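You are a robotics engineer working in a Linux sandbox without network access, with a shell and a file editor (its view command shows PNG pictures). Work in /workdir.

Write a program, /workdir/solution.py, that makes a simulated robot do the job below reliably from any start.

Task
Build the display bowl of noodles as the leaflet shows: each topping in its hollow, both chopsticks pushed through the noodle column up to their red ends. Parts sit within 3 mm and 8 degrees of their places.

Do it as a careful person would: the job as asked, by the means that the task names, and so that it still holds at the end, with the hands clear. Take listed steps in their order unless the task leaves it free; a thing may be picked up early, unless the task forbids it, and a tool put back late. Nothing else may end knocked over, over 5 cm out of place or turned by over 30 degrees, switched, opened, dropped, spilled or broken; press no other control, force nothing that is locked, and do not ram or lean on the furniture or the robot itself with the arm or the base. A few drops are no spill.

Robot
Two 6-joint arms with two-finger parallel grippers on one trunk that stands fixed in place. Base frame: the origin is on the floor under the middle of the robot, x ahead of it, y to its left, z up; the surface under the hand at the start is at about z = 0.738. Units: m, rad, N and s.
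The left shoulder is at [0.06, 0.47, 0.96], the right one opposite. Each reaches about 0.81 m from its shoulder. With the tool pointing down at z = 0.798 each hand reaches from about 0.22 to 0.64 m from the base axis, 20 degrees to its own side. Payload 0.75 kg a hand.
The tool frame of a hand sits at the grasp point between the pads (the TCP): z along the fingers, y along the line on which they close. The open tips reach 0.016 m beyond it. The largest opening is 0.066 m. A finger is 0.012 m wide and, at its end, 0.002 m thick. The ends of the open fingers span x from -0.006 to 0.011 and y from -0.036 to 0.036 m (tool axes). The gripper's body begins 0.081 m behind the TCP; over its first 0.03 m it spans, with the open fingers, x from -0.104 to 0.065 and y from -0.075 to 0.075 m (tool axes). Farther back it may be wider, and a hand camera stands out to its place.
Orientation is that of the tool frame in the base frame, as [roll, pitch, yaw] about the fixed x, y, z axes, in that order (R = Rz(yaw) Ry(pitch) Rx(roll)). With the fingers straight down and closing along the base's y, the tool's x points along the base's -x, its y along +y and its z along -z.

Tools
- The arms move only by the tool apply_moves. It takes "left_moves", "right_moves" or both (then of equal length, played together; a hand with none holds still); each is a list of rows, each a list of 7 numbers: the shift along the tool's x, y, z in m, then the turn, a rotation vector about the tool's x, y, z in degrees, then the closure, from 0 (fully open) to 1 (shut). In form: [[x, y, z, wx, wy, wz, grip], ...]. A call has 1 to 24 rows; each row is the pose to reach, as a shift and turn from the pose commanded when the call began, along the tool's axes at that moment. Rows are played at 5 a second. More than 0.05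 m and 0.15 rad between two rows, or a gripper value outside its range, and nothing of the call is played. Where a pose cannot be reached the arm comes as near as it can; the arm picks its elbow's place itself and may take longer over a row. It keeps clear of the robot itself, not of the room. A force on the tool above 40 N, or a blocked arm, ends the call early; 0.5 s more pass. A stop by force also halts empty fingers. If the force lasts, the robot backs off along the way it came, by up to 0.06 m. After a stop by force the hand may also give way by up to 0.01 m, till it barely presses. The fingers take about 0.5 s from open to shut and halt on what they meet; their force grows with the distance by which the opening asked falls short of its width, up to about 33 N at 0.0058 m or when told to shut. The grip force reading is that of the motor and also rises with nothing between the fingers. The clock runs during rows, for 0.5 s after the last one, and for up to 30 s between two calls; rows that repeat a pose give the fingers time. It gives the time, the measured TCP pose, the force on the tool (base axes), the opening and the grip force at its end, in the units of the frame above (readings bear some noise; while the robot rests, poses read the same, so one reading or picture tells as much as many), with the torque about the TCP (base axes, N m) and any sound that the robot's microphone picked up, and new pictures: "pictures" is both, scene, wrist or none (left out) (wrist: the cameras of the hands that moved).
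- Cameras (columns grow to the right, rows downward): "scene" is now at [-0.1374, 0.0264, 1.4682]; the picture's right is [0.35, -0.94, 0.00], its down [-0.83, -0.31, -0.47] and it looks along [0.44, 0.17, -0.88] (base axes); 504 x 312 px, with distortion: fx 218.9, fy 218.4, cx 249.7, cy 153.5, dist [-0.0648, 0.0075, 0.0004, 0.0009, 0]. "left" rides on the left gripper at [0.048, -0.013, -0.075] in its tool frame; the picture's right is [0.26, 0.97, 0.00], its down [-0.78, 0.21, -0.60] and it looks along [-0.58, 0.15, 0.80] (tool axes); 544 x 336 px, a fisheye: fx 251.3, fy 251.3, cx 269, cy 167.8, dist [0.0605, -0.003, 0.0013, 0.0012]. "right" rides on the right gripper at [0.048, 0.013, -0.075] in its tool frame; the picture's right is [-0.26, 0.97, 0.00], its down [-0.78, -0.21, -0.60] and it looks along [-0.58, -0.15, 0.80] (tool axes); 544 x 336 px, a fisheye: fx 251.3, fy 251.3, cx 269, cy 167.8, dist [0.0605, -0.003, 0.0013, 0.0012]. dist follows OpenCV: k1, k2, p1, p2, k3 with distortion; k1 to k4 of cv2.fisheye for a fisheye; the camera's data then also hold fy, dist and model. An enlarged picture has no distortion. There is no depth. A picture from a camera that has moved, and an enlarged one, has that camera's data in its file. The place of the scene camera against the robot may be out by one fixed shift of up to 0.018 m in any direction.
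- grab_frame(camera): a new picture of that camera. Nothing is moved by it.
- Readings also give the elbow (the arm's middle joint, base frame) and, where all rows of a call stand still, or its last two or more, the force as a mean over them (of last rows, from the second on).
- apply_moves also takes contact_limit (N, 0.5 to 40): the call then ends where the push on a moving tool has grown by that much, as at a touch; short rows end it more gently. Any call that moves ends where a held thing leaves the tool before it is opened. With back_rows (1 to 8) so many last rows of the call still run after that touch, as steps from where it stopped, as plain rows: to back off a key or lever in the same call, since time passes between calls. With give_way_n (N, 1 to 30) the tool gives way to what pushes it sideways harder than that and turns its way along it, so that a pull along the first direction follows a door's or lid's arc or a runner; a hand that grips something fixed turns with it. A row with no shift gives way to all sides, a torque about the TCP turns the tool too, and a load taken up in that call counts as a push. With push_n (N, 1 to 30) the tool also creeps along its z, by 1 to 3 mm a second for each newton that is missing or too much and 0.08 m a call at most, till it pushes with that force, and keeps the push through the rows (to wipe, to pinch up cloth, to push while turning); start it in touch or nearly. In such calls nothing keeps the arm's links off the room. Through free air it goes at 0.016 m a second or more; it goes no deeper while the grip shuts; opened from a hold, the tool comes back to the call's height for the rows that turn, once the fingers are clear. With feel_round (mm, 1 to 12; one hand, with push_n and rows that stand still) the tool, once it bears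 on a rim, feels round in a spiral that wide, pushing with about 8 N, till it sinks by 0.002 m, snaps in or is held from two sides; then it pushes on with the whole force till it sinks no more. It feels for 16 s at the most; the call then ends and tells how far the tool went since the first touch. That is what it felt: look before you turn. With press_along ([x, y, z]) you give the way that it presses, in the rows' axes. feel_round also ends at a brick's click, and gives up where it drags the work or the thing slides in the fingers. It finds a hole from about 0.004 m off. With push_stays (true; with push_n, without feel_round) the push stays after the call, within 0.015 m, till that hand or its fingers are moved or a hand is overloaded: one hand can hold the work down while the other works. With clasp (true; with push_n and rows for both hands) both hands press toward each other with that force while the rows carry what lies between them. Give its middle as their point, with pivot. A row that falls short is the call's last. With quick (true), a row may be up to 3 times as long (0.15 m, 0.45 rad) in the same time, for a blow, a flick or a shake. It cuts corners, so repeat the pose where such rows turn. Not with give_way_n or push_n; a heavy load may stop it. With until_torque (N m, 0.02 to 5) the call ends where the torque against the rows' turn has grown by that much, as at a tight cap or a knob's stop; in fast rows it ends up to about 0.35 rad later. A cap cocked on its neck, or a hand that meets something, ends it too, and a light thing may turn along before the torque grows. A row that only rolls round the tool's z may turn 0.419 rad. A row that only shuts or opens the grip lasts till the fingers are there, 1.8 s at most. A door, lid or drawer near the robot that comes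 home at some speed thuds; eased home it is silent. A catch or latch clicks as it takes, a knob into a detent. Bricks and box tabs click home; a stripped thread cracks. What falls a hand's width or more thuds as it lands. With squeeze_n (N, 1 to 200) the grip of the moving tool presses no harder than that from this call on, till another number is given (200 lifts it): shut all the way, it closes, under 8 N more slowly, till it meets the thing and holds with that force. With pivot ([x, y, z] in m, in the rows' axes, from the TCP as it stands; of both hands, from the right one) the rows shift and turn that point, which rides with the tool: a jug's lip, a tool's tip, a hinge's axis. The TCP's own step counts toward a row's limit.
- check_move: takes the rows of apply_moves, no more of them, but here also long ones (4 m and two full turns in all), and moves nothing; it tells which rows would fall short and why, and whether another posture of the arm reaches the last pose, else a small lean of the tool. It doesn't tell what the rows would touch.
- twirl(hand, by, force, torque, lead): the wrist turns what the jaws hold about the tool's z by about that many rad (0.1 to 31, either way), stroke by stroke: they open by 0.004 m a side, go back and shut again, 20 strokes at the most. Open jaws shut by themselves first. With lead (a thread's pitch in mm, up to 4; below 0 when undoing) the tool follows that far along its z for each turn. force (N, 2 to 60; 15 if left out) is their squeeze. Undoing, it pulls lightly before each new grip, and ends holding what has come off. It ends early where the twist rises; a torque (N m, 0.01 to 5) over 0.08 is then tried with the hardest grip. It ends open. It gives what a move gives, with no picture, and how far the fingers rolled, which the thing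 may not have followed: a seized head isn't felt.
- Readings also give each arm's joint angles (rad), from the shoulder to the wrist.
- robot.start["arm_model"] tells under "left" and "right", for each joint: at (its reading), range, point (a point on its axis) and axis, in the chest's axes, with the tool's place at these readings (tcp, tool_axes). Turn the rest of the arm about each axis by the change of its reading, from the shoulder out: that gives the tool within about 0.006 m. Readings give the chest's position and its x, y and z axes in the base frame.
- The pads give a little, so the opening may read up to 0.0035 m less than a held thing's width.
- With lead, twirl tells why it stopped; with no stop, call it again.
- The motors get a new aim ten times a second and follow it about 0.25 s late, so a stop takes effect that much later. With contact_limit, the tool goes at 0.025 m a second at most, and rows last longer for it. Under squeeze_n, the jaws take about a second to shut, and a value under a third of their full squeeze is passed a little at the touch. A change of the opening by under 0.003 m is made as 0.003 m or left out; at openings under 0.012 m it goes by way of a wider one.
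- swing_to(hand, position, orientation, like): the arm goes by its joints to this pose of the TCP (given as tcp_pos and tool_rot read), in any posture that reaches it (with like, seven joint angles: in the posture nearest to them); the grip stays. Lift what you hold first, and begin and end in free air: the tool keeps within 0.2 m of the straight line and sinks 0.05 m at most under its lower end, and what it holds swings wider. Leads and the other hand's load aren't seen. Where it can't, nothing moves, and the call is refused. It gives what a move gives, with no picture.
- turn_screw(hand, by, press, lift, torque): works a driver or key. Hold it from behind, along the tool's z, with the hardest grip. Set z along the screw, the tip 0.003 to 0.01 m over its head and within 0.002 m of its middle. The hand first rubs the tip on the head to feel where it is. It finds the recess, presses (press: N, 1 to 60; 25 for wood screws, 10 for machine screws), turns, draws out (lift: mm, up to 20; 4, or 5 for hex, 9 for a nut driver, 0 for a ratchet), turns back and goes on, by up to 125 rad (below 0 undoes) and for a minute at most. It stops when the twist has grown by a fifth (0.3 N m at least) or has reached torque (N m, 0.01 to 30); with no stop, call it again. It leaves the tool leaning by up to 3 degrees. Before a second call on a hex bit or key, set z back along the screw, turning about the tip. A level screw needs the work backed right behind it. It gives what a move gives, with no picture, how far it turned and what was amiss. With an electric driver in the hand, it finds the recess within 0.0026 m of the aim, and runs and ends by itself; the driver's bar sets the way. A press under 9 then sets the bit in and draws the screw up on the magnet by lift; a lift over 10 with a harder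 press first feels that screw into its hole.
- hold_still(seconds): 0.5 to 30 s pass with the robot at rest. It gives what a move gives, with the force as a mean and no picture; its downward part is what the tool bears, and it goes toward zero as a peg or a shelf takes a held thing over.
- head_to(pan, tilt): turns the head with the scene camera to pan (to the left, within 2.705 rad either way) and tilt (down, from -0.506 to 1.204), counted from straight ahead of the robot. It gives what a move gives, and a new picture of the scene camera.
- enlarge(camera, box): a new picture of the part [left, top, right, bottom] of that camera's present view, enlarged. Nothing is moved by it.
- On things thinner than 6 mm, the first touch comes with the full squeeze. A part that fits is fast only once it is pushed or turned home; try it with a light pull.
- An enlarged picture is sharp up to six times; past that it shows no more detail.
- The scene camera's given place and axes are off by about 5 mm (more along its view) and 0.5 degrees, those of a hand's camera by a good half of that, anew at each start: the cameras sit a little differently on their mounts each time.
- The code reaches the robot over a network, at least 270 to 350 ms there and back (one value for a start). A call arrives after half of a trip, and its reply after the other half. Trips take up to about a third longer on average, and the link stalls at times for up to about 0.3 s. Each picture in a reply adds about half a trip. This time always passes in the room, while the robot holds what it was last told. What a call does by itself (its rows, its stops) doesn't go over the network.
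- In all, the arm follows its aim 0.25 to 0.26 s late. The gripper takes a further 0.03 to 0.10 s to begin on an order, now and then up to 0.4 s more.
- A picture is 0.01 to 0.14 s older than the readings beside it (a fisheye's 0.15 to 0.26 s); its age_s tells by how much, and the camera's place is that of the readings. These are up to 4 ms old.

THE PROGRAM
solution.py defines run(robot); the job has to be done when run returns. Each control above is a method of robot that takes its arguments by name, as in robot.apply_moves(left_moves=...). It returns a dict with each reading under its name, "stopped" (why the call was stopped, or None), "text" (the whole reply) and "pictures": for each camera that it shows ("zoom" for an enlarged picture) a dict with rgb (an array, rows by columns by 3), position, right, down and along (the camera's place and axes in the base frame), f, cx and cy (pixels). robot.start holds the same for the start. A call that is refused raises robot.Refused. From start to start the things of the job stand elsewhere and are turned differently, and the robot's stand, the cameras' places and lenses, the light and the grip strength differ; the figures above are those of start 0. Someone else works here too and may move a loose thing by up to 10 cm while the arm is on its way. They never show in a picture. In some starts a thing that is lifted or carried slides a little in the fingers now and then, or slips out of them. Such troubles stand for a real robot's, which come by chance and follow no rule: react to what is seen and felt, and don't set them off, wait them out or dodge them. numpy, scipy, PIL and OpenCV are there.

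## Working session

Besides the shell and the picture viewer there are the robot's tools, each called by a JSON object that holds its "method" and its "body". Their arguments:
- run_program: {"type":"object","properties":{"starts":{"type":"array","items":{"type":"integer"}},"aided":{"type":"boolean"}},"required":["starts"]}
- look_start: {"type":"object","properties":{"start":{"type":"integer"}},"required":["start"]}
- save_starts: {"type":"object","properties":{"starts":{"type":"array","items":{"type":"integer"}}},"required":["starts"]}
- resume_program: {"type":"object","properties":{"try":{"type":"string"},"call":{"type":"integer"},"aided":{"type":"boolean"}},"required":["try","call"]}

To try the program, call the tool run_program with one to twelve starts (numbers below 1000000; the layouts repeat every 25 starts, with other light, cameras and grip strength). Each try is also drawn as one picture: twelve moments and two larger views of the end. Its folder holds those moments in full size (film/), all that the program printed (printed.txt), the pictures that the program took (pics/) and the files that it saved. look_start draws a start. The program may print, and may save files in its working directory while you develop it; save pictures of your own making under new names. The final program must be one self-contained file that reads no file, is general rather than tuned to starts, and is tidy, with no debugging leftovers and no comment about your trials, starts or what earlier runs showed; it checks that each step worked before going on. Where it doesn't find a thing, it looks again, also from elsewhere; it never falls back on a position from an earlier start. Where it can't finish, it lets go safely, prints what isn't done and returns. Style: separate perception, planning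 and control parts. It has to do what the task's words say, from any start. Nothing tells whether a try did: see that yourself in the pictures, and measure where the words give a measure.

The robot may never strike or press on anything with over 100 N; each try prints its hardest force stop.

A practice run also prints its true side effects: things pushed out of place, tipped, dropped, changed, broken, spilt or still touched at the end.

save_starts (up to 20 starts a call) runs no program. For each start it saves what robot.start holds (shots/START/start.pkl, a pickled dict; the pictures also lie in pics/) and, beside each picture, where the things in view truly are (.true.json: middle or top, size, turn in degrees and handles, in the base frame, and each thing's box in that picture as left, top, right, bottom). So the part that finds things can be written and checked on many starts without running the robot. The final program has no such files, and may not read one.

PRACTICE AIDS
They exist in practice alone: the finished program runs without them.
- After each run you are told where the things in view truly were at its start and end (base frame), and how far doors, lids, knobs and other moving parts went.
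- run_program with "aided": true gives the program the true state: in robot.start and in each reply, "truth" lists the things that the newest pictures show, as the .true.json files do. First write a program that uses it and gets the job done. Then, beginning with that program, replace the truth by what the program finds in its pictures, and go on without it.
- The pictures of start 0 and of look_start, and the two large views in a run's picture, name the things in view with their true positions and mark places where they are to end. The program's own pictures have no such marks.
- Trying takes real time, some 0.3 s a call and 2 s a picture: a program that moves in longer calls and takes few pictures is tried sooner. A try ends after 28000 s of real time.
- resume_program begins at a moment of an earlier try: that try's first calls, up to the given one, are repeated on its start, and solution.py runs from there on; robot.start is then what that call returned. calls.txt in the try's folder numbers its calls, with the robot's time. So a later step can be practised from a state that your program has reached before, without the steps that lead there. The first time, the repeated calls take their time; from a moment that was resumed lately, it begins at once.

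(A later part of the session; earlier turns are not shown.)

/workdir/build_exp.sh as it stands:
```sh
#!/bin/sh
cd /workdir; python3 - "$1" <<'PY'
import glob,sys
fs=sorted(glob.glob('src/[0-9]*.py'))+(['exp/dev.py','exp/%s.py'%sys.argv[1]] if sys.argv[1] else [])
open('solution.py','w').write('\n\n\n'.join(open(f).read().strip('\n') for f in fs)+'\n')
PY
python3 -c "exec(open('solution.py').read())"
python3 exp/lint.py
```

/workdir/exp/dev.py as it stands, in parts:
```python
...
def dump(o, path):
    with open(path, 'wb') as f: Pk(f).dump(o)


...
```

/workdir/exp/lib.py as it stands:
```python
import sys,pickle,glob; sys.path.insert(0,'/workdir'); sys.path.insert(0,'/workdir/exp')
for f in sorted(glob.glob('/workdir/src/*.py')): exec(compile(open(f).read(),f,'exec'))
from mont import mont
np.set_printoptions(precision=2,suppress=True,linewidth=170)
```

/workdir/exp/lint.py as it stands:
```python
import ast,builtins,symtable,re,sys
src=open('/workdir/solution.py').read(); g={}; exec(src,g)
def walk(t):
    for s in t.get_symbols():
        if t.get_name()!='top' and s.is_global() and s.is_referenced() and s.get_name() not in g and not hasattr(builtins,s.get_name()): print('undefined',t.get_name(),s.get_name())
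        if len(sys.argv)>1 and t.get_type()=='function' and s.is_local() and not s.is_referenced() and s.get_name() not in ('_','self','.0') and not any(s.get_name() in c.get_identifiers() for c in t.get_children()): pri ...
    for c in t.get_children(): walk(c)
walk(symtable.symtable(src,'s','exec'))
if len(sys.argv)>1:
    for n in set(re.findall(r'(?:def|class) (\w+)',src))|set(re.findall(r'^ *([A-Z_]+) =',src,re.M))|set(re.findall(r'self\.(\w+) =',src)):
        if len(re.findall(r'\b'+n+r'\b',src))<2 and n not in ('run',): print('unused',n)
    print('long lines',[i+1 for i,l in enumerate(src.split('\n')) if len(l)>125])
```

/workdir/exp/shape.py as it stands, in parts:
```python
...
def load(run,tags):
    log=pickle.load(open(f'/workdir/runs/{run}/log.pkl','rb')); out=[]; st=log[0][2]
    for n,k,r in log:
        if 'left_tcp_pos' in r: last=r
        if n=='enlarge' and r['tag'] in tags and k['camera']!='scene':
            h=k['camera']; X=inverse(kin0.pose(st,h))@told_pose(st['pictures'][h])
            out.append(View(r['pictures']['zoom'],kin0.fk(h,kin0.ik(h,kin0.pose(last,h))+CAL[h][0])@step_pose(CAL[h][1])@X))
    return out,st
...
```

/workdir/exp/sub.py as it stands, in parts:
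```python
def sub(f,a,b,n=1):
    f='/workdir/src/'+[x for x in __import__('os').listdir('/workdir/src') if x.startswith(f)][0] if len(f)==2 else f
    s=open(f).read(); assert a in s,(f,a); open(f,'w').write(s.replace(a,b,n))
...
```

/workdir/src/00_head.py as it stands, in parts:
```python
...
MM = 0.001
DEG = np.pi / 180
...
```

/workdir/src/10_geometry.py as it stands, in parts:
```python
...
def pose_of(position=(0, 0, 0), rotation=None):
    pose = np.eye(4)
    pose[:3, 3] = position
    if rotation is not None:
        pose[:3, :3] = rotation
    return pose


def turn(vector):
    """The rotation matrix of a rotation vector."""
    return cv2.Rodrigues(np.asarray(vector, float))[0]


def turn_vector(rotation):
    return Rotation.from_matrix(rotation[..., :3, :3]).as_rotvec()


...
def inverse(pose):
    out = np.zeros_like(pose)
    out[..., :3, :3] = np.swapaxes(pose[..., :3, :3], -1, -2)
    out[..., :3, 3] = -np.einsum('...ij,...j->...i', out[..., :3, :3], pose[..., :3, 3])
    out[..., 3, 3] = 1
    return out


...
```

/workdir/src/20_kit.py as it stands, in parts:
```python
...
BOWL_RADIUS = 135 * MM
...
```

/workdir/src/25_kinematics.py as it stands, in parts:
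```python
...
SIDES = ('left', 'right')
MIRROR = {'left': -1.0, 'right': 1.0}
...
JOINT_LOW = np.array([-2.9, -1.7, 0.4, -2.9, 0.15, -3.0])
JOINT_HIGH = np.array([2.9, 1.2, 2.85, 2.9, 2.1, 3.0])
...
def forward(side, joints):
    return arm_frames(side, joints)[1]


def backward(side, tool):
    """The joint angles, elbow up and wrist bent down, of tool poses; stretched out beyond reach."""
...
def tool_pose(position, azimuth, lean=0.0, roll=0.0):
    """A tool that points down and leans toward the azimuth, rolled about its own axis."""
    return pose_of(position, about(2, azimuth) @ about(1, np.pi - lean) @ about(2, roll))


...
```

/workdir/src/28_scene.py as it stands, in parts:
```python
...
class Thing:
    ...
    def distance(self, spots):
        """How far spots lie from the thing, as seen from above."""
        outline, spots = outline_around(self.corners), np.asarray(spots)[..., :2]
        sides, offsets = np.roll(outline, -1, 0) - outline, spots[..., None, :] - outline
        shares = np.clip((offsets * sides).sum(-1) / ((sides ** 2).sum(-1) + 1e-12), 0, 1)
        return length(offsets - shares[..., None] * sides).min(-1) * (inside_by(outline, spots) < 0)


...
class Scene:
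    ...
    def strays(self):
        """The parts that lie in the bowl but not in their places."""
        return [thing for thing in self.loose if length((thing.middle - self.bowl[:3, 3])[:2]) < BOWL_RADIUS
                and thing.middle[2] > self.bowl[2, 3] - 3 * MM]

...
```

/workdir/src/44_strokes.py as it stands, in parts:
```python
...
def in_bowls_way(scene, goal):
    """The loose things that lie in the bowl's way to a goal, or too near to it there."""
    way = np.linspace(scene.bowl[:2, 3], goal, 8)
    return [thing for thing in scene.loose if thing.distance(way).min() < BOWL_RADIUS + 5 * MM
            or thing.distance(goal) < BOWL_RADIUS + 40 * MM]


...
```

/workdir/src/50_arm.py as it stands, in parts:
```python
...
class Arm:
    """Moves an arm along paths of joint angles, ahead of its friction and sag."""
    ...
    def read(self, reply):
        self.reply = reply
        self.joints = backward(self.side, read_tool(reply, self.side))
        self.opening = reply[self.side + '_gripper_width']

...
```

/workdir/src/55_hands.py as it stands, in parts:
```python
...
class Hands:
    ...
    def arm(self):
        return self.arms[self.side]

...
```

```bash
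cd /workdir && cat src/50_arm.py; cat exp/devlib.py exp/sub.py exp/top.py; cat exp/t_p2.py
```

```text
# ======================================================================================
# Control: one arm
# ======================================================================================

def lag(side, joints, ways):
    """How far the joints stay from their aim after moving the given ways, each from -1 to 1."""
    lever = weight_levers(side, joints)[..., 1:2]
    sag = np.array([0, 2, 8, 0, 0, 0]) + lever * [0, 51.5, 0, 0, 0, 0]
    friction = np.array([3, 5, 7, 4, 4, 4]) + lever * [0, 23.5, 0, 0, 0, 0]
    return (sag - ways * friction) / 1000


def park_pose(side):
    return tool_pose([0.25, -0.55 * MIRROR[side], 1.05], 0)


class Arm:
    """Moves an arm along paths of joint angles, ahead of its friction and sag."""
    ROW_SHIFT, ROW_TURN, ROWS = 40 * MM, 0.13, 24

    def __init__(self, robot, side):
        self.robot, self.side = robot, side
        self.model = ArmModel(side, inverse(read_tool(robot.start, side)) @ told_pose(robot.start['pictures'][side]))
        self.grip = 0.0
        self.ways = np.zeros(6)
        self.read(robot.start)
        self.aim = self.wish = self.joints
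        pose = park_pose(side)
        try:
            self.read(robot.swing_to(hand=side, position=pose[:3, 3].tolist(),
                                     orientation=Rotation.from_matrix(pose[:3, :3]).as_euler('xyz').tolist()))
            self.aim, self.wish = backward(side, pose), self.joints
        except robot.Refused:
            self.line([pose], 1.0)
        self.parked = True

    def read(self, reply):
        self.reply = reply
        self.joints = backward(self.side, read_tool(reply, self.side))
        self.opening = reply[self.side + '_gripper_width']

    @property
    def tool(self):
        return self.model.tool(self.joints)

    def rows(self, aims):
        steps = inverse(forward(self.side, self.aim)) @ forward(self.side, aims)
        return np.c_[steps[:, :3, 3], turn_vector(steps) / DEG, np.full(len(aims), self.grip)].tolist()

    def play(self, aims):
        """Plays aims for the joints as rows; gives what cut them short, if anything did."""
        try:
            reply = self.robot.apply_moves(**{self.side + '_moves': self.rows(np.array(aims))}, pictures='none')
        except self.robot.Refused as refusal:
            raise Halt(str(refusal)) from refusal
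        self.read(reply)
        self.aim = aims[-1]
        cut = reply['stopped'] or next((key for key in reply if 'out of reach' in key), None)
        if cut:
            self.aim = self.wish = self.joints
            self.ways = np.zeros(6)
        return cut

    def follow(self, path, speed=1.0, free=True):
        """Moves along a path; in free air, where the joints come to rest tells where their aim is."""
        self.parked = False
        path = np.vstack([self.joints if free else self.wish, path])
        tools = forward(self.side, path)
        steps = inverse(tools[:-1]) @ tools[1:]
        sizes = np.maximum(length(steps[:, :3, 3]) / (self.ROW_SHIFT - 8 * MM), length(turn_vector(steps)) / self.ROW_TURN)
        run = np.r_[0, np.cumsum(sizes / speed + 1e-9)]
        ends = np.linspace(0, run[-1], int(run[-1] / (self.ROWS - 5)) + 2)
        for begin, end in zip(ends, ends[1:]):
            count = int(np.ceil(end - begin)) + 2 * (end - begin > 0.5)
            pace = np.minimum(np.minimum(np.arange(count) + 1, count - np.arange(count)), 2.5)
            marks = np.r_[begin, begin + (end - begin) * np.cumsum(pace) / pace.sum()]
            self.trace(np.array([np.interp(marks, run, angles) for angles in path.T]).T)
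        if free:
            self.aim = self.aim + 0.8 * (self.joints - self.wish) * (np.abs(self.ways) == 1)

    def trace(self, points):
        """Moves from the first of some joint angles through the others, one to a row."""
        aims = []
        for before, point in zip(points, points[1:]):
            self.ways = np.clip(self.ways + (point - before) / 0.0008, -1, 1)
            aims.append(point - lag(self.side, point, self.ways))
        self.wish = points[-1]
        aims = self.spaced(aims)
        for first in range(0, len(aims), self.ROWS):
            cut = self.play(aims[first:first + self.ROWS])
            if cut:
                raise Halt(cut)

    def spaced(self, aims):
        """Aims with more of them put in where two lie too far apart for a row."""
        spaced = [self.aim]
        for aim in aims:
            step = step_between(*forward(self.side, [spaced[-1], aim]))
            count = int(max(length(step[:3]) / 0.048, length(step[3:]) / 0.145)) + 1
            spaced += list(np.linspace(spaced[-1], aim, count + 1)[1:])
        return spaced[1:]

    def line(self, goals, speed=0.5, free=True):
        """Moves the tool in straight lines through goals."""
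        goals = [self.tool if free else self.model.tool(self.wish)] + list(goals)
        tools = [blend(a, b, share) for a, b in zip(goals, goals[1:]) for share in np.linspace(0, 1, 9)[1:]]
        self.follow(self.model.joints(np.array(tools)), speed, free)

    def settle(self, goal, point, across=0.5 * MM, height=1.5 * MM, tries=4):
        """Brings a point that rides with the tool to where the goal has it.

        The wrist makes the last correction across, as its steps are the finest.
        """
        for _ in range(tries):
            miss = moved(goal, point) - moved(self.tool, point)
            if length(miss[:2]) < across and abs(miss[2]) < height:
                return True
            joints = self.model.joints(goal)
            if abs(miss[2]) < height and length(miss[:2]) < 3 * MM:
                joints = self.by_wrist(goal, point)
            self.follow([np.where(np.abs(joints - self.joints) > 0.001, joints, self.joints)])
        return False

    def by_wrist(self, goal, point):
        """The joint angles at which the wrist alone has brought a point over its place."""
        def misses(wrist):
            tool = self.model.tool(np.r_[self.joints[:3], wrist])
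            return np.r_[(moved(tool, point) - moved(goal, point))[:2] / MM, turn_vector(tool @ inverse(goal)) / (2 * DEG)]

        return np.r_[self.joints[:3], least_squares(misses, self.joints[3:]).x]

    def press(self, goals):
        """Aims the tool at goals, one to a row, while it may touch something."""
        self.trace(np.vstack([self.wish, self.model.joints(np.array(goals))]))

    def relax(self):
        """Takes the aim back to where the joints are."""
        self.wish, self.ways = self.joints, np.zeros(6)
        self.play(self.spaced([self.wish - lag(self.side, self.wish, self.ways)]))

    def open_to(self, opening):
        grip = float(np.clip(1 - opening / FULL_OPENING, 0, 1))
        if abs(grip - self.grip) > 0.03:
            self.grip = grip
            self.play([self.aim] * 2)

    def shut(self):
        self.grip = 1.0
        self.play([self.aim] * 3)
exec(open('/workdir/exp/lib.py').read())
_s=open('/workdir/exp/dev.py').read(); exec(_s[:_s.index('def spy(')])

def r1(v): return '(' + ' '.join(f'{x:.1f}' for x in v) + ')'
def sub(f,a,b,n=1):
    f='/workdir/src/'+[x for x in __import__('os').listdir('/workdir/src') if x.startswith(f)][0] if len(f)==2 else f
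    s=open(f).read(); assert a in s,(f,a); open(f,'w').write(s.replace(a,b,n))
def cut(f,a,b,new=''):
    f='/workdir/src/'+[x for x in __import__('os').listdir('/workdir/src') if x.startswith(f)][0] if len(f)==2 else f
    s=open(f).read(); i=s.index(a); j=s.index(b,i+1) if b else len(s); open(f,'w').write(s[:i]+new+s[j:]); return s[i:j]
def topview(sc, title='', extra=(), scale=330):
    im=np.full((int(.95*scale),int(1.6*scale),3),255,np.uint8)
    px=lambda p:np.round(np.stack([(0.8-np.asarray(p)[...,1])*scale,(0.95-np.asarray(p)[...,0])*scale],-1)).astype(np.int32)
    if sc.top is not None: cv2.polylines(im,[px(sc.top)],True,(150,150,150),1)
    for h in SIDES:
        for r in (.21,.5,.6): cv2.circle(im,tuple(map(int,px(SHOULDER[h]))),int(r*scale),(220,220,220),1)
    cv2.circle(im,tuple(map(int,px(sc.bowl[:3,3]))),int(BOWL_RADIUS*scale),(0,0,200),1)
    for s in HOLLOWS: cv2.polylines(im,[px(moved(sc.bowl,at_height(s.outline*MM,0)))],True,(0,120,200),1)
    for th in sc.loose+sc.in_bowl():
        for so,p in th.solids: cv2.polylines(im,[cv2.convexHull(px(moved(p,so.corners)))],True,(0,0,0),1)
        if th in sc.loose: cv2.putText(im,th.kind.name.split()[-1 if th.kind in (ONION,COLUMN,RACK,REST) else 0][:4],tuple(map(int,px(th.pose[:3,3])+[5,-4])),0,.33,(200,0,0),1)
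    for pts,col in extra: cv2.polylines(im,[px(pts)],False,col,1)
    cv2.putText(im,str(title),(3,14),0,.5,(255,0,255),1)
    return im
exec(open('/workdir/exp/t_p1.py').read().split("if __name__")[0]); exec(open('/workdir/exp/top.py').read()); ims=[]
for s in list(map(int,sys.argv[1:])) or SC:
    sc=scene_of(s); out=[]; t0=time.time(); goal=bowl_goal(sc); ex=[]
    sc.bowl_way=list(np.linspace(sc.bowl[:2,3],goal,5))
    if bowl_misses(sc.bowl,goal)>1:
      for th in in_bowls_way(sc,goal):
        if th.kind.stands_free:
            c=Planner(sc,models).transfers(th,[]); out.append(f'aside:{th.kind.name[:4]}{c[0].cost if c else None:.1f}')
            if c: th.pose=c[0].goal
    while bowl_misses(sc.bowl,goal)>1:
        st=next_stroke(sc,models,goal)
        if st is None: out.append('STUCK'); break
        out.append(f'{st.side[0]}[{wrap(yaw_of(st.poses[-1])-yaw_of(sc.bowl))/DEG:.0f}>{bowl_misses(st.poses[-1],goal):.1f}]'); sc.bowl=st.poses[-1]; ex+=[(st.poses[:,:2,3],(0,150,0)),((st.poses@st.tool)[:,:2,3],(255,0,255))]
    sc.bowl_way=[]; ims.append(topview(sc,s,ex)); out.append(f't{time.time()-t0:.0f} |')
    for step in STEPS:
        for _ in range(12):
            P=Planner(sc,models); seats=[x for x in SEATS if x.kind in step and x not in sc.seated and (x.host is None or x.host in sc.seated)]
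            if step==(CHOPSTICK,): seats=seats[:1]
            c=[t for th in sc.loose if th.kind in step for t in P.transfers(th,[x for x in seats if x.kind is th.kind])[:1]]
            if not c:
                out+=['LEFT '+th.kind.name for th in sc.loose if th.kind in step]; break
            t=min(c,key=lambda t:t.cost); out.append(f'{t.thing.kind.name[:4]}{"" if t.seat else "*"}:{pitch(t)}/{t.cost:.1f}')
            if t.seat: sc.loose.remove(t.thing); sc.seated[t.seat]=inverse(sc.bowl)@sc.host_of(t.seat)@t.seat.home
            else: t.thing.pose=t.goal
    print(s,goal,' '.join(out),f't{time.time()-t0:.0f}')
mont(ims,'/tmp/a.png',3)
```

```bash
cd /workdir && python3 - <<'E'
exec(open('exp/sub.py').read())
sub('44','''    """The loose things that lie in the bowl's way to a goal, or too near to it there."""
    way = np.linspace(scene.bowl[:2, 3], goal, 8)
    return [thing for thing in scene.loose if thing.distance(way).min() < BOWL_RADIUS + 5 * MM
            or thing.distance(goal) < BOWL_RADIUS + 40 * MM]''','''    """The free parts that lie in the bowl's way to a goal, or too near to it there."""
    way = np.linspace(scene.bowl[:2, 3], goal, 8)
    return [thing for thing in scene.loose if thing.kind.stands_free and thing not in scene.strays()
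            and min(thing.distance(way).min() - 5 * MM, thing.distance(goal) - 40 * MM) < BOWL_RADIUS]''')
E
./build_exp.sh x4; nproc; cat exp/mock.py
```

```text
2
# kinematic mock: real head pictures of a survey log, stubbed wrist perception (crash test only)
import os,sys; os.makedirs('/tmp/mock',exist_ok=True); os.system('rm -f /tmp/mock/*'); os.chdir('/tmp/mock')
exec(open('/workdir/exp/lib.py').read())
S=int(sys.argv[1]); log=pickle.load(open(f'/workdir/runs/010_start{S}/log.pkl','rb'))
def pics(tag): return [list(e[2]['pictures'].values())[0] for e in log if tag in (e[2].get('tag'),e[-1] if isinstance(e[-1],str) else 0) and e[2].get('pictures')]
class Mock:
    class Refused(Exception): pass
    def __init__(s): s.start=log[0][2]; s.T={}; s.w={h:.066 for h in SIDES}; s.t=0; s.width=0; s.M=mosaic(View(pics('raw')[-1]),pics('tile'))
    def rep(s,**k):
        r=dict(stopped=None,time=round(s.t),**k)
        for h,T in s.T.items(): r.update({h+'_tcp_pos':T[:3,3],h+'_tool_rot':Rotation.from_matrix(T[:3,:3]).as_euler('xyz'),h+'_gripper_width':s.w[h],h+'_force':[0,0,0]})
        return r
    def swing_to(s,hand,position,orientation): s.T[hand]=pose_of(position,Rotation.from_euler('xyz',orientation).as_matrix()); return s.rep()
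    def head_to(s,**k): return s.rep()
    hold_still=check_move=head_to
    def grab_frame(s,camera): return s.rep(pictures={camera:pics('raw')[-1]})
    def enlarge(s,camera,box):
        if camera!='scene': return s.rep(pictures={'zoom':pics('finger')[0]})
        w=View(pics('raw')[-1]); r=w.rays(np.reshape(box,(2,2)).astype(float)); r=r[:,:2]/r[:,2:]; f=504/(r[1,0]-r[0,0]); c=-r[0]*f
        g=np.stack(np.meshgrid(np.arange(504),np.arange(313)),-1); p={k:v for k,v in pics('raw')[-1].items() if k in('position','right','down','along')}
        return s.rep(pictures={'zoom':dict(p,rgb=s.M.colours((g-c)/f*s.M.focal+s.M.centre).clip(0,255).astype(np.uint8),f=f,cx=c[0],cy=c[1])})
    def apply_moves(s,pictures=None,**k):
        for h in SIDES:
            if h+'_moves' in k:
                R=np.array(k[h+'_moves']); assert len(R)<=24 and np.isfinite(R).all(); P=[np.eye(4)]+[step_pose(r[:6]*[1,1,1,DEG,DEG,DEG]) for r in R]
                D=np.array([step_between(a,b) for a,b in zip(P,P[1:])]); assert length(D[:,:3]).max()<.05 and length(D[:,3:]).max()<.15
                s.T[h]=s.T[h]@P[-1]; s.w[h]=s.width if R[-1,6]==1 else .066*(1-R[-1,6]); s.t+=.85+.2*len(R)
        return s.rep()
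lag=lambda side,j,w:0*j
def stub(n,f):
    old=getattr(HandEye,n); cnt=[0]
    def new(*a,**k):
        cnt[0]+=1
        if cnt[0]%7==1: old(*a,**k)
        return f(*a,**k)
    setattr(HandEye,n,new)
stub('find_fingers',lambda e:True); stub('find_bowl',lambda e,v,n,sc,*a:Fit(sc.bowl,50,np.eye(6))); stub('find_standing',lambda e,v,t,*a,**k:Fit(t.pose,.9,np.eye(6)))
stub('find_held',lambda e,v,k,p,*a:Fit(p,.9,np.eye(6)*1e-8))
_a,_b=find_seated,find_askew
find_seated=lambda v,s,p,h:(_a(v,s,p,h),Fit(p,.9,np.eye(6)))[1]; find_askew=lambda v,t,h:(t.kind is FISH and _b(v,t,h),Fit(t.pose,.9,np.eye(6)))[1]
find_column=lambda v,sc,*a:sc.bowl@SOCKET.home; find_threaded=lambda v,sc,h:Fit(h,.9); Head.track_bowl=lambda *a:True
Head.find_bowl=lambda h,sc,*a:h.look(moved(sc.bowl,at_height(ring(.15),0))); Hands.inspect=lambda *a:None
m=Mock(); exec(open('/workdir/exp/dev.py').read()); exec(open('/workdir/exp/%s.py'%(sys.argv[2:]+['x4'])[0]).read())
before(Hands,'pick',lambda h,t:setattr(m,'width',t.hold.width-.001)); before(Hands,'drag',lambda h,t:setattr(m,'width',.008))
snap=keep=drawn=lambda *a:None
run(m); os.system('tail -25 trace.txt | cut -c1-200')
```

```bash
cd /workdir && (for s in 2 3 4 8 13 16 18; do echo == $s; python3 exp/mock.py $s 2>&1 | grep -v '^\[' | tail -8; done > /tmp/mockall.txt 2>&1 &) ; echo started
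```

```text
started
```

{"method": "run_program", "body": {"starts": [5]}}

```text
start 5: the program ran to its end; ended at 335 s after 167 calls; force stops 0; side effects: none; picture: runs/024_start5/film.png
truly, at the start (base frame, m): red display bowl middle [0.469, -0.035, 0.778], turned -98.0 degrees; plastic pork slice middle [0.27, 0.151, 0.744], turned 79.0 degrees; plastic pork slice middle [0.414, 0.45, 0.744], turned 25.0 degrees; plastic pork slice middle [0.368, 0.259, 0.744], turned 129.0 degrees; plastic egg half middle [0.257, 0.084, 0.745], turned -171.0 degrees; plastic egg half middle [0.578, 0.338, 0.745], turned -80.0 degrees; plastic fish cake middle [0.621, 0.133, 0.744], turned -101.0 degrees; plastic fish cake middle [0.639, 0.257, 0.744], turned -87.0 degrees; plastic mushroom middle [0.374, 0.178, 0.746], turned 162.0 degrees; plastic sweetcorn heap middle [0.364, -0.374, 0.744], turned -163.0 degrees; plastic butter cube middle [0.281, -0.401, 0.744], turned 58.0 degrees; plastic spring onion heap middle [0.29, -0.215, 0.744], turned -110.0 degrees; plastic bamboo shoot middle [0.223, -0.214, 0.744], turned 135.0 degrees; plastic bamboo shoot middle [0.235, -0.327, 0.744], turned -43.0 degrees; plastic seaweed sheet middle [0.464, 0.191, 0.774], turned -110.0 degrees; plastic seaweed sheet middle [0.492, 0.266, 0.774], turned -110.0 degrees
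truly, at the end (base frame, m): red display bowl middle [0.349, 0.043, 0.778], turned -88.0 degrees; plastic pork slice middle [0.349, 0.302, 0.744], turned 104.0 degrees; plastic pork slice middle [0.414, 0.45, 0.744], turned 25.0 degrees; plastic pork slice middle [0.37, 0.368, 0.744], turned 109.0 degrees; plastic egg half middle [0.413, 0.346, 0.745], turned -68.0 degrees; plastic egg half middle [0.578, 0.338, 0.745], turned -80.0 degrees; plastic fish cake middle [0.621, 0.133, 0.744], turned -101.0 degrees; plastic fish cake middle [0.639, 0.257, 0.744], turned -87.0 degrees; plastic mushroom middle [0.323, 0.342, 0.746], turned 179.0 degrees; plastic sweetcorn heap middle [0.364, -0.374, 0.744], turned -163.0 degrees; plastic butter cube middle [0.281, -0.401, 0.744], turned 58.0 degrees; plastic spring onion heap middle [0.29, -0.215, 0.744], turned -110.0 degrees; plastic bamboo shoot middle [0.223, -0.214, 0.744], turned 135.0 degrees; plastic bamboo shoot middle [0.235, -0.327, 0.744], turned -43.0 degrees; plastic seaweed sheet middle [0.464, 0.191, 0.774], turned -110.0 degrees; plastic seaweed sheet middle [0.492, 0.266, 0.774], turned -110.0 degrees
Looking again: the pork slice is not where it was.; Looking again: right hand out of reach, approached as far as the arm can.; Looking again: right hand out of reach, approached as far as the arm can.; Looking again: right hand out of reach, approached as far as the arm can.; Stopped: right hand out of reach, approached as far as the arm can.; Not done: fish cake, fish cake, bamboo shoot, bamboo shoot, egg half, egg half, pork slice, pork slice, pork s;  calls 167 t 335.2 real 370
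```

```bash
cd /workdir && tail -n +22 runs/024_start5/trace.txt | cut -c1-170; cat /tmp/mockall.txt | cut -c1-200; python3 - <<'E'
import pickle,numpy as np
np.set_printoptions(precision=3,suppress=True,linewidth=170)
L=pickle.load(open('runs/024_start5/log.pkl','rb'))
for n,name,k,r in L[-22:]:
    if name=='apply_moves':
        R=np.array(k.get('right_moves',k.get('left_moves')))
        print(n,list(k)[0][:1],len(R),R[-1],np.array(r['right_tcp_pos']),np.array(r['right_joint angles']),[ (a,r[a]) for a in r if 'reach' in a])
E
```

```text
[55] MOVE pork slice left (278.1 152.4) [] t=130.9
[59]   standing pork slice 0.87 (-1.5 1.4 0.9 0.0 -0.0 -5.6)
[61]   picked pork slice w 48.5 cost 5.0 pitch -0 None
[62]   CUT stopped in row 8 (left hand): the held thing left the tool; the commanded pose is now the measured one
Looking again: stopped in row 8 (left hand): the held thing left the tool; the commanded pose is now the measured one.
[67]   head bowl [478.7  -35.21] -97.5
[74]   missing [] 891
[74] MOVE egg half left (265.3 84.5) [] t=161.6
[78]   standing egg half 0.86 (-0.1 -0.5 1.0 -0.2 0.2 -0.3)
[81]   picked egg half w 35.2 cost 5.0 pitch -0 None
[83]   held 0.89 (0.3 -0.0 0.1 -0.1 -0.2 0.3) sd (0.1 0.1 0.2 0.4 0.4 0.3)
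[85]   let go (-370.9 -107.3 -71.0) [-1.1, 1.7, 16.2]
[88] MOVE mushroom left (383.8 179.4) [] t=196.5
[91]   standing mushroom 0.89 (-0.5 5.0 1.8 0.5 -1.2 -177.8)
[94]   picked mushroom w 34.3 cost 5.0 pitch -0 None
[96]   held 0.84 (-0.0 -0.1 0.3 1.0 0.2 0.7) sd (0.1 0.1 0.2 0.3 0.3 0.3)
[98]   let go (-355.4 -195.9 -73.3) [-3.5, -1.1, 13.7]
[101] MOVE pork slice left (386.1 220.9) [] t=218.3
[104]   standing pork slice 0.01 (-11.6 -9.7 5.0 0.0 -0.1 4.3)
Looking again: the pork slice is not where it was.
[108]   head bowl [478.7  -35.21] -97.5
[115]   missing [] 903
[115] DRAG left [349.87  41.38] -87.5
[127]   head bowl [357.67  43.76] -88.2
[127] MOVE bamboo shoot right (234.2 -213.4) [2] t=264.8
[129]   CUT right hand out of reach, approached as far as the arm can
Looking again: right hand out of reach, approached as far as the arm can.
[133]   head bowl [357.69  43.74] -88.2
[140]   missing [] 942
[140] MOVE bamboo shoot right (234.2 -213.4) [2] t=279.6
[141]   CUT right hand out of reach, approached as far as the arm can
Looking again: right hand out of reach, approached as far as the arm can.
[145]   head bowl [357.68  43.74] -88.2
[152]   missing [] 944
[152] MOVE bamboo shoot right (234.2 -213.4) [2] t=298.3
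[153]   CUT right hand out of reach, approached as far as the arm can
Looking again: right hand out of reach, approached as far as the arm can.
[157]   head bowl [357.7   43.74] -88.2
[164]   missing [] 944
[164] MOVE bamboo shoot right (234.2 -213.4) [2] t=316.8
[165]   CUT right hand out of reach, approached as far as the arm can
Stopped: right hand out of reach, approached as far as the arm can.
Not done: fish cake, fish cake, bamboo shoot, bamboo shoot, egg half, egg half, pork slice, pork slice, pork slice, sweetcorn, spring onion, mushroom, seaweed sheet, seaw
real {'swing_to': (2, 4), 'head_to': (1, 2), 'hold_still': (1, 1), 'grab_framescene': (10, 9), 'enlargescene': (52, 44), 'apply_moves': (81, 233), 'enlargeleft': (12, 14)
== 2
Done: all parts sit in their places.
real {'swing_to': (2, 0), 'head_to': (1, 0), 'hold_still': (1, 0), 'grab_framescene': (2, 0), 'enlargescene': (30, 0), 'apply_moves': (268, 0), 'enlargeleft': (45, 0), 'enlargeright': (42, 0)} cpu 58
Done: all parts sit in their places.;  calls 391 t 647 real 51
== 3
Done: all parts sit in their places.
real {'swing_to': (2, 0), 'head_to': (1, 0), 'hold_still': (1, 0), 'grab_framescene': (2, 0), 'enlargescene': (32, 0), 'apply_moves': (293, 0), 'enlargeleft': (49, 0), 'enlargeright': (42, 0)} cpu 69
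Done: all parts sit in their places.;  calls 422 t 698 real 56
== 4
Done: all parts sit in their places.
real {'swing_to': (2, 0), 'head_to': (1, 0), 'hold_still': (1, 0), 'grab_framescene': (2, 0), 'enlargescene': (31, 0), 'apply_moves': (292, 0), 'enlargeleft': (45, 0), 'enlargeright': (46, 0)} cpu 75
Done: all parts sit in their places.;  calls 420 t 702 real 59
== 8
Done: all parts sit in their places.
real {'swing_to': (2, 0), 'head_to': (1, 0), 'hold_still': (1, 0), 'grab_framescene': (2, 0), 'enlargescene': (31, 0), 'apply_moves': (276, 0), 'enlargeleft': (45, 0), 'enlargeright': (44, 0)} cpu 63
Done: all parts sit in their places.;  calls 402 t 667 real 50
== 13
Looking again: the left camera does not show the bowl and the fingers.
Looking again: the left camera does not show the bowl and the fingers.
Looking again: the left camera does not show the bowl and the fingers.
Looking again: the left camera does not show the bowl and the fingers.
Stopped: the left camera does not show the bowl and the fingers.
Not done: fish cake, fish cake, bamboo shoot, bamboo shoot, egg half, egg half, pork slice, pork slice, pork slice, sweetcorn, spring onion, mushroom, seaweed sheet, seaweed sheet, noodle column, butt
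real {'swing_to': (2, 0), 'head_to': (1, 0), 'hold_still': (1, 0), 'grab_framescene': (7, 0), 'enlargescene': (49, 0), 'apply_moves': (7, 0)} cpu 30
Looking again: the left camera does not show the bowl and the fingers.; Looking again: the left camera does not show the bowl and the fingers.; Looking again: the left camera does not show the bowl an
== 16
Done: all parts sit in their places.
real {'swing_to': (2, 0), 'head_to': (1, 0), 'hold_still': (1, 0), 'grab_framescene': (2, 0), 'enlargescene': (31, 0), 'apply_moves': (291, 0), 'enlargeleft': (49, 0), 'enlargeright': (42, 0)} cpu 67
Done: all parts sit in their places.;  calls 419 t 698 real 54
== 18
Done: all parts sit in their places.
real {'swing_to': (2, 0), 'head_to': (1, 0), 'hold_still': (1, 0), 'grab_framescene': (2, 0), 'enlargescene': (31, 0), 'apply_moves': (317, 0), 'enlargeleft': (41, 0), 'enlargeright': (54, 0)} cpu 65
Done: all parts sit in their places.;  calls 449 t 758 real 56
153 r 20 [   0.037    0.343    0.248   36.559   14.548 -122.946    0.53 ] [ 0.232 -0.209  0.815] [ 1.26   0.391  0.     2.049 -0.49   1.103 -0.552] [('right hand out of reach, approached as far as the arm can', "row 19 (row 19: the arm would meet the robot's body; short by 0.008 m and 0.035 rad)")]
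154 r 1 [ 0.    -0.004 -0.007  0.892 -0.887  0.583  0.53 ] [ 0.232 -0.207  0.815] [ 1.262  0.393  0.     2.047 -0.494  1.1   -0.555] []
155 r 20 [  0.38    0.163  -0.053 -35.218 -12.359 120.571   0.53 ] [ 0.249 -0.552  1.044] [-0.407 -0.49   0.     2.091 -0.005  1.567 -0.374] []
165 r 20 [   0.036    0.344    0.248   36.711   14.986 -122.724    0.53 ] [ 0.232 -0.211  0.814] [ 1.258  0.391  0.     2.059 -0.497  1.093 -0.552] [('right hand out of reach, approached as far as the arm can', "row 19 (row 19: the arm would meet the robot's body; short by 0.007 m and 0.035 rad)")]
166 r 1 [ 0.    -0.004 -0.007  0.894 -0.877  0.585  0.53 ] [ 0.233 -0.206  0.815] [ 1.258  0.391  0.     2.046 -0.496  1.093 -0.557] []
167 r 20 [  0.379   0.163  -0.056 -35.302 -12.287 120.841   0.53 ] [ 0.248 -0.549  1.046] [-0.393 -0.494  0.     2.089 -0.007  1.576 -0.353] []
```

```bash
cd /workdir && ls runs/024_start5/*.jpg | tr '\n' ' ' && python3 - <<'E'
import cv2,numpy as np
ims=[cv2.imread(f'runs/024_start5/{n}.jpg') for n in ('v0074_chart','v0115_chart')]
print(ims[0].shape)
h,w=ims[0].shape[:2]
ims=[i[:, :w//2+150] for i in ims]
s=cv2.imread('runs/024_start5/v0104_stand.jpg'); s=cv2.resize(s,(h,h))
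cv2.imwrite('/tmp/a.png',np.vstack([np.hstack([ims[0],s]),np.hstack([ims[1],cv2.resize(cv2.imread('runs/024_start5/v0091_stand.jpg'),(h,h))])]))
E
ls runs/024_start5/film
```

```text
runs/024_start5/v0016_chart.jpg runs/024_start5/v0046_chart.jpg runs/024_start5/v0049_chart.jpg runs/024_start5/v0052_chart.jpg runs/024_start5/v0055_chart.jpg runs/024_start5/v0059_stand.jpg runs/024_start5/v0074_chart.jpg runs/024_start5/v0078_stand.jpg runs/024_start5/v0083_held0.jpg runs/024_start5/v0091_stand.jpg runs/024_start5/v0096_held0.jpg runs/024_start5/v0104_stand.jpg runs/024_start5/v0115_chart.jpg runs/024_start5/v0140_chart.jpg runs/024_start5/v0152_chart.jpg runs/024_start5/v0164_chart.jpg (589, 1668, 3)
00_0s.png
01_31s.png
02_56s.png
03_82s.png
04_100s.png
05_137s.png
06_162s.png
07_201s.png
08_230s.png
09_280s.png
10_299s.png
11_335s.png
```

View /tmp/a.png

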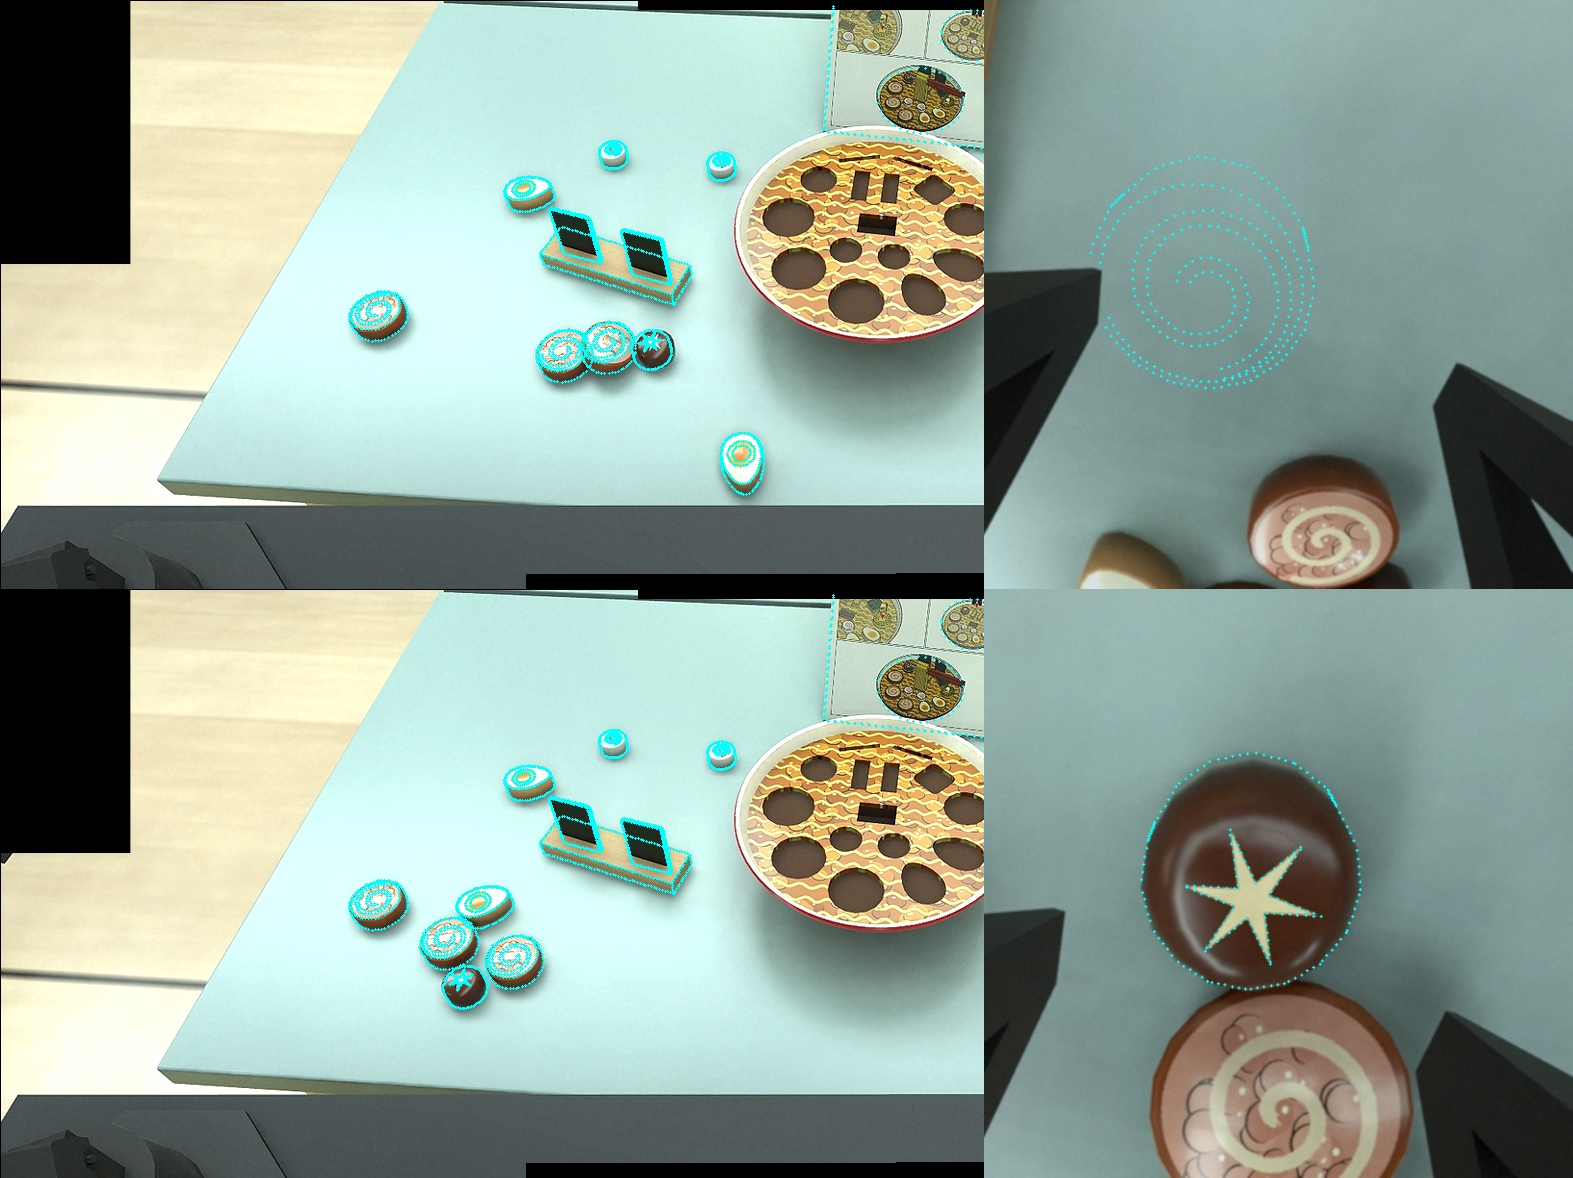

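View /workdir/runs/024_start5/film.png

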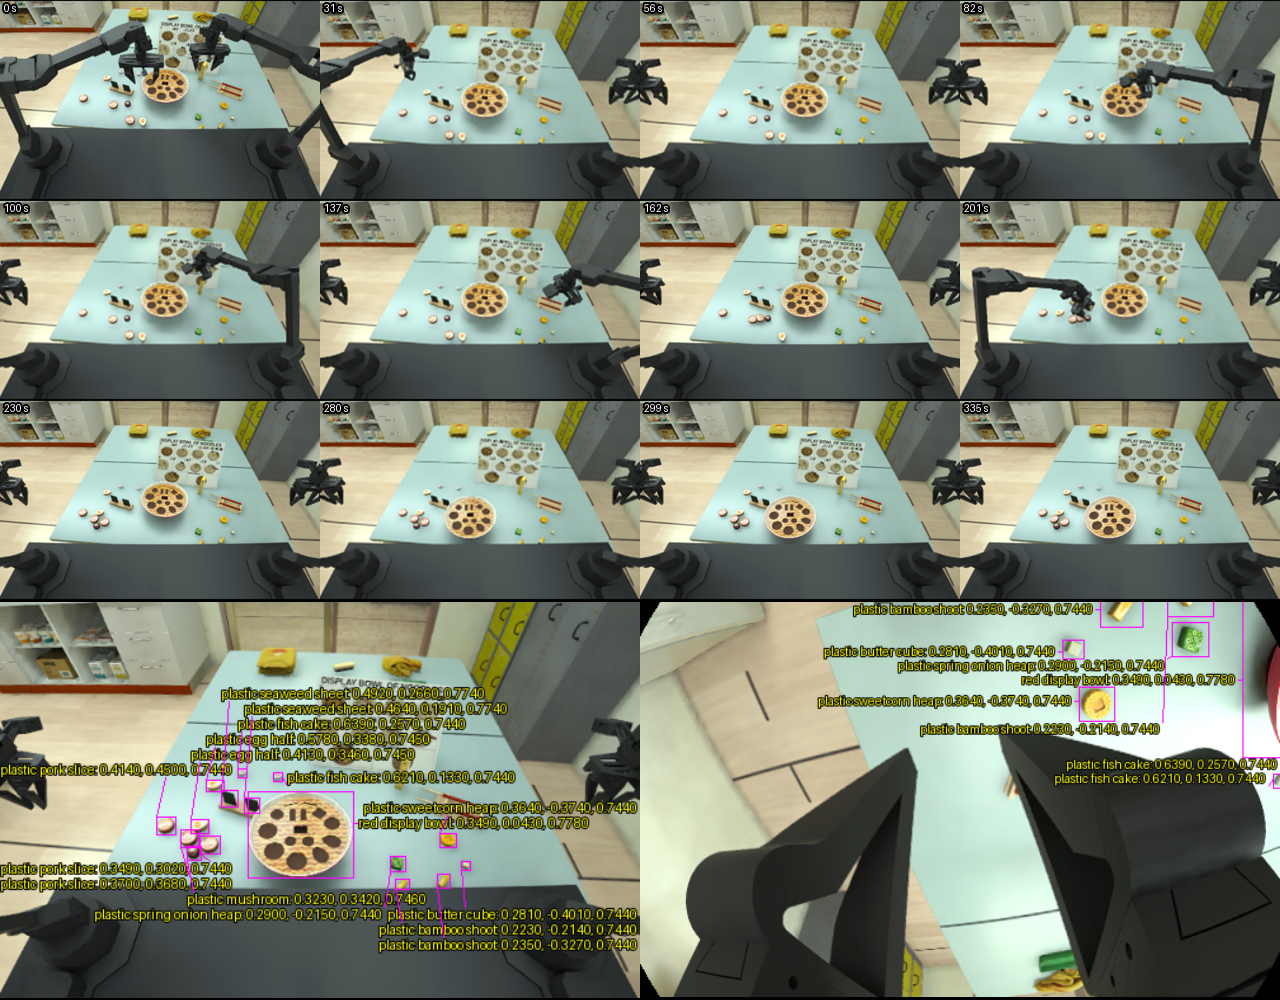

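```bash
cd /workdir && cat src/25_kinematics.py src/26_hand.py src/27_calibration.py; grep -l check_move exp/*.py; python3 - <<'E'
import pickle,glob
for f in sorted(glob.glob('runs/*/log.pkl')):
    try: L=pickle.load(open(f,'rb'))
    except Exception as e: continue
    c=[e for e in L if 'check_move' in e[:2]]
    if c:
        print(f,len(c)); 
        for e in c:
            r=[x for x in e if isinstance(x,dict) and 'text' in x][0]
            if 'body' in r['text']: print(r['text'][:600]); break
E
```

```text
# ======================================================================================
# The arms as a model
# ======================================================================================

SIDES = ('left', 'right')
MIRROR = {'left': -1.0, 'right': 1.0}
SHOULDER = {'left': np.array([0.06, 0.47, 0.96]), 'right': np.array([0.06, -0.47, 0.96])}
UPPER_ARM = np.array([0.05955, 0.0, 0.3])
FOREARM = 0.3
HAND = 0.1997
JOINT_LOW = np.array([-2.9, -1.7, 0.4, -2.9, 0.15, -3.0])
JOINT_HIGH = np.array([2.9, 1.2, 2.85, 2.9, 2.1, 3.0])


def arm_frames(side, joints):
    """The elbow's place and the tool's pose for any array of six joint angles."""
    q = np.moveaxis(np.asarray(joints, float), -1, 0)
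    sign = MIRROR[side]
    upper = about(2, sign * q[0]) @ about(1, q[1])
    lower = upper @ about(1, q[2])
    elbow = SHOULDER[side] + upper @ UPPER_ARM
    tool = np.zeros(q.shape[1:] + (4, 4))
    tool[..., :3, :3] = lower @ about(2, sign * q[3]) @ about(1, q[4]) @ about(2, sign * q[5])
    tool[..., :3, 3] = elbow + FOREARM * lower[..., 2] + HAND * tool[..., :3, 2]
    tool[..., 3, 3] = 1
    return elbow, tool


def forward(side, joints):
    return arm_frames(side, joints)[1]


def backward(side, tool):
    """The joint angles, elbow up and wrist bent down, of tool poses; stretched out beyond reach."""
    sign = MIRROR[side]
    wrist = tool[..., :3, 3] - HAND * tool[..., :3, 2] - SHOULDER[side]
    span, upper, crook = length(wrist), length(UPPER_ARM), np.arctan2(UPPER_ARM[0], UPPER_ARM[2])
    span = np.clip(span, 0.05, upper + FOREARM - 1 * MM)
    at_shoulder = np.arccos((upper ** 2 + span ** 2 - FOREARM ** 2) / (2 * upper * span))
    at_wrist = np.arccos((FOREARM ** 2 + span ** 2 - upper ** 2) / (2 * FOREARM * span))
    waist = np.arctan2(wrist[..., 1], wrist[..., 0])
    shoulder = np.arctan2(length(wrist[..., :2]), wrist[..., 2]) - at_shoulder - crook
    elbow = at_shoulder + at_wrist + crook
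    rest = np.swapaxes(about(2, waist) @ about(1, shoulder + elbow), -1, -2) @ tool[..., :3, :3]
    return np.stack([sign * waist, shoulder, elbow, sign * np.arctan2(rest[..., 1, 2], rest[..., 0, 2]),
                     np.arccos(np.clip(rest[..., 2, 2], -1, 1)),
                     sign * np.arctan2(rest[..., 2, 1], -rest[..., 2, 0])], -1)


def tool_pose(position, azimuth, lean=0.0, roll=0.0):
    """A tool that points down and leans toward the azimuth, rolled about its own axis."""
    return pose_of(position, about(2, azimuth) @ about(1, np.pi - lean) @ about(2, roll))


def read_tool(reply, side):
    return pose_of(reply[side + '_tcp_pos'], Rotation.from_euler('xyz', reply[side + '_tool_rot']).as_matrix())


def weight_levers(side, joints):
    """How hard the arm's weight bears on each joint, as a lever in metres."""
    elbow, tool = arm_frames(side, joints)
    wrist = tool[..., :3, 3] - HAND * tool[..., :3, 2]
    hand = tool[..., :3, 3] - 0.6 * HAND * tool[..., :3, 2]
    out = heading(MIRROR[side] * np.asarray(joints)[..., 0])
    elbow, wrist, hand = (((p - SHOULDER[side]) * out).sum(-1) for p in (elbow, wrist, hand))
    levers = np.zeros(np.shape(joints))
    levers[..., 1] = 0.4 * elbow + 0.2 * wrist + 0.4 * hand
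    levers[..., 2] = 0.33 * (wrist - elbow) + 0.67 * (hand - elbow)
    levers[..., 4] = hand - wrist
    return levers


FULL_OPENING = 66 * MM
PAD = np.array([0.0, 0.0, 14.5 * MM])
FINGER_SECTIONS = ((16, -5, 5, 0, 0.7), (-14, -16.3, 10.6, 3.3, 15.4), (-56, -29, 25, 8, 29), (-81, -29, 25, 8, 29))


def finger(sign, opening, sections=FINGER_SECTIONS):
    """A finger in the tool frame, from its sections: z, the span of x, and the span of y."""
    return Hull(np.array([[x, sign * (y + opening / MM / 2), z] for z, *xs, inner, outer in sections
                          for x in xs for y in (inner, outer)]) * MM)


def fingers(opening):
    return [finger(sign, opening, FINGER_SECTIONS[k:k + n]) for sign in (1, -1) for k, n in ((0, 2), (1, 3))]


def hand_body(side):
    """The gripper's body, its camera, its bracket and the wrist, in the tool frame."""
    low, high = sorted((-2 * MIRROR[side], 28 * MIRROR[side]))
    return [box((-42, -77, -118), (34, 77, -79)), box((28, low, -104), (64, high, -74)),
            box((-120, -26, -148), (-30, 26, -100)), box((-34, -34, -240), (34, 34, -116))]




@dataclass
class Sighting:
    """A thing's pose as a hand's camera saw it, and its pose as the head saw it."""
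    side: str
    joints: np.ndarray
    in_camera: np.ndarray
    pose: np.ndarray
    error: np.ndarray


class ArmModel:
    """Where a hand truly is at given joint readings.

    The errors are those of the readings, of the sag under the arm's weight, and of the
    hand's seat on the wrist.
    """
    LEEWAY = np.r_[np.full(3, 1.5 * DEG), np.full(3, 3 * DEG), np.full(6, 0.03), np.full(3, 3 * MM), np.full(3, 0.6 * DEG)]

    def __init__(self, side, mount):
        self.side, self.mount = side, mount
        self.adjust(np.eye(4), np.zeros(len(self.LEEWAY)))

    def adjust(self, base, errors):
        self.base, self.offsets, self.sag, self.seat = base, errors[:6], errors[6:12], step_pose(errors[12:])

    def tool(self, joints):
        true = joints + self.offsets + self.sag * weight_levers(self.side, joints)
        return self.base @ forward(self.side, true) @ self.seat

    def camera(self, joints):
        return self.tool(joints) @ self.mount

    def joints(self, tool):
        joints = backward(self.side, inverse(self.base) @ tool @ inverse(self.seat)) - self.offsets
        return wrap(joints - self.sag * weight_levers(self.side, joints))


class Calibration:
    """Fits the models of both arms, and their place under the head, to all sightings so far."""
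    LEEWAY = np.r_[np.full(3, 12 * MM), np.full(3, 0.6 * DEG), ArmModel.LEEWAY, ArmModel.LEEWAY]

    def __init__(self, models, head):
        self.models, self.head = models, pose_of(head)
        self.sightings = []
        self.values = np.zeros(len(self.LEEWAY))

    def apply(self, values):
        errors = values * self.LEEWAY
        base = self.head @ step_pose(errors[:6]) @ inverse(self.head)
        for side, part in zip(SIDES, np.split(errors[6:], 2)):
            self.models[side].adjust(base, part)

    def misses(self, values):
        self.apply(values)
        misses = [values]
        for side in SIDES:
            own = [(each.joints, each.in_camera, each.pose, each.error) for each in self.sightings if each.side == side]
            if own:
                joints, in_camera, pose, error = map(np.array, zip(*own))
                off = inverse(pose) @ self.models[side].camera(joints) @ in_camera
                misses.append((np.c_[off[:, :3, 3], turn_vector(off)] / error).ravel())
        return np.concatenate(misses)

    def forget(self, side):
        self.sightings = [each for each in self.sightings if each.side != side]
        self.add()

    def add(self, *sightings):
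        self.sightings += sightings
        self.values = least_squares(self.misses, self.values, loss='soft_l1', f_scale=2.0, max_nfev=25).x
        self.apply(self.values)
exp/e6.py
exp/mock.py
runs/010_start0/log.pkl 105
left hand would fall short: row 2 (row 2: the arm would meet the robot's body; short by 0.066 m and 0.0 rad; no clear posture reaches the last pose from here; it does with the tool turned by [0.0, 0.262, 0.0] rad about the base axes)
```

```bash
cd /workdir && cat > exp/x7.py <<'E'
def experiment(robot):
    rng = np.random.default_rng(1); out = []
    arms = {s: Arm(robot, s) for s in SIDES}
    while len(out) < 260:
        side = SIDES[len(out) % 4 > 0]; arm = arms[side]
        y = -MIRROR[side] * rng.uniform(-0.1, 0.55); z = rng.uniform(0.745, 0.9)
        R = turn(np.r_[rng.normal(0, .3, 2), 0]) @ tool_pose((0, 0, 0), MIRROR[side] * 0.5, 0, rng.uniform(-2.3, 2.3))[:3, :3]
        Ts = np.array([pose_of((0.38, y, z), R), pose_of((0.08, y, z), R)])
        q = backward(side, Ts[0])
        if (q < JOINT_LOW).any() or (q > JOINT_HIGH).any(): continue
        steps = inverse(forward(side, arm.aim)) @ Ts
        r = robot.check_move(**{side + '_moves': np.c_[steps[:, :3, 3], turn_vector(steps) / DEG, [0.5, 0.5]].tolist()})
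        out.append((side, Ts, r['text']))
    pickle.dump(out, open('probe.pkl', 'wb'))
E
./build_exp.sh x7
```

```text
(no output)
```

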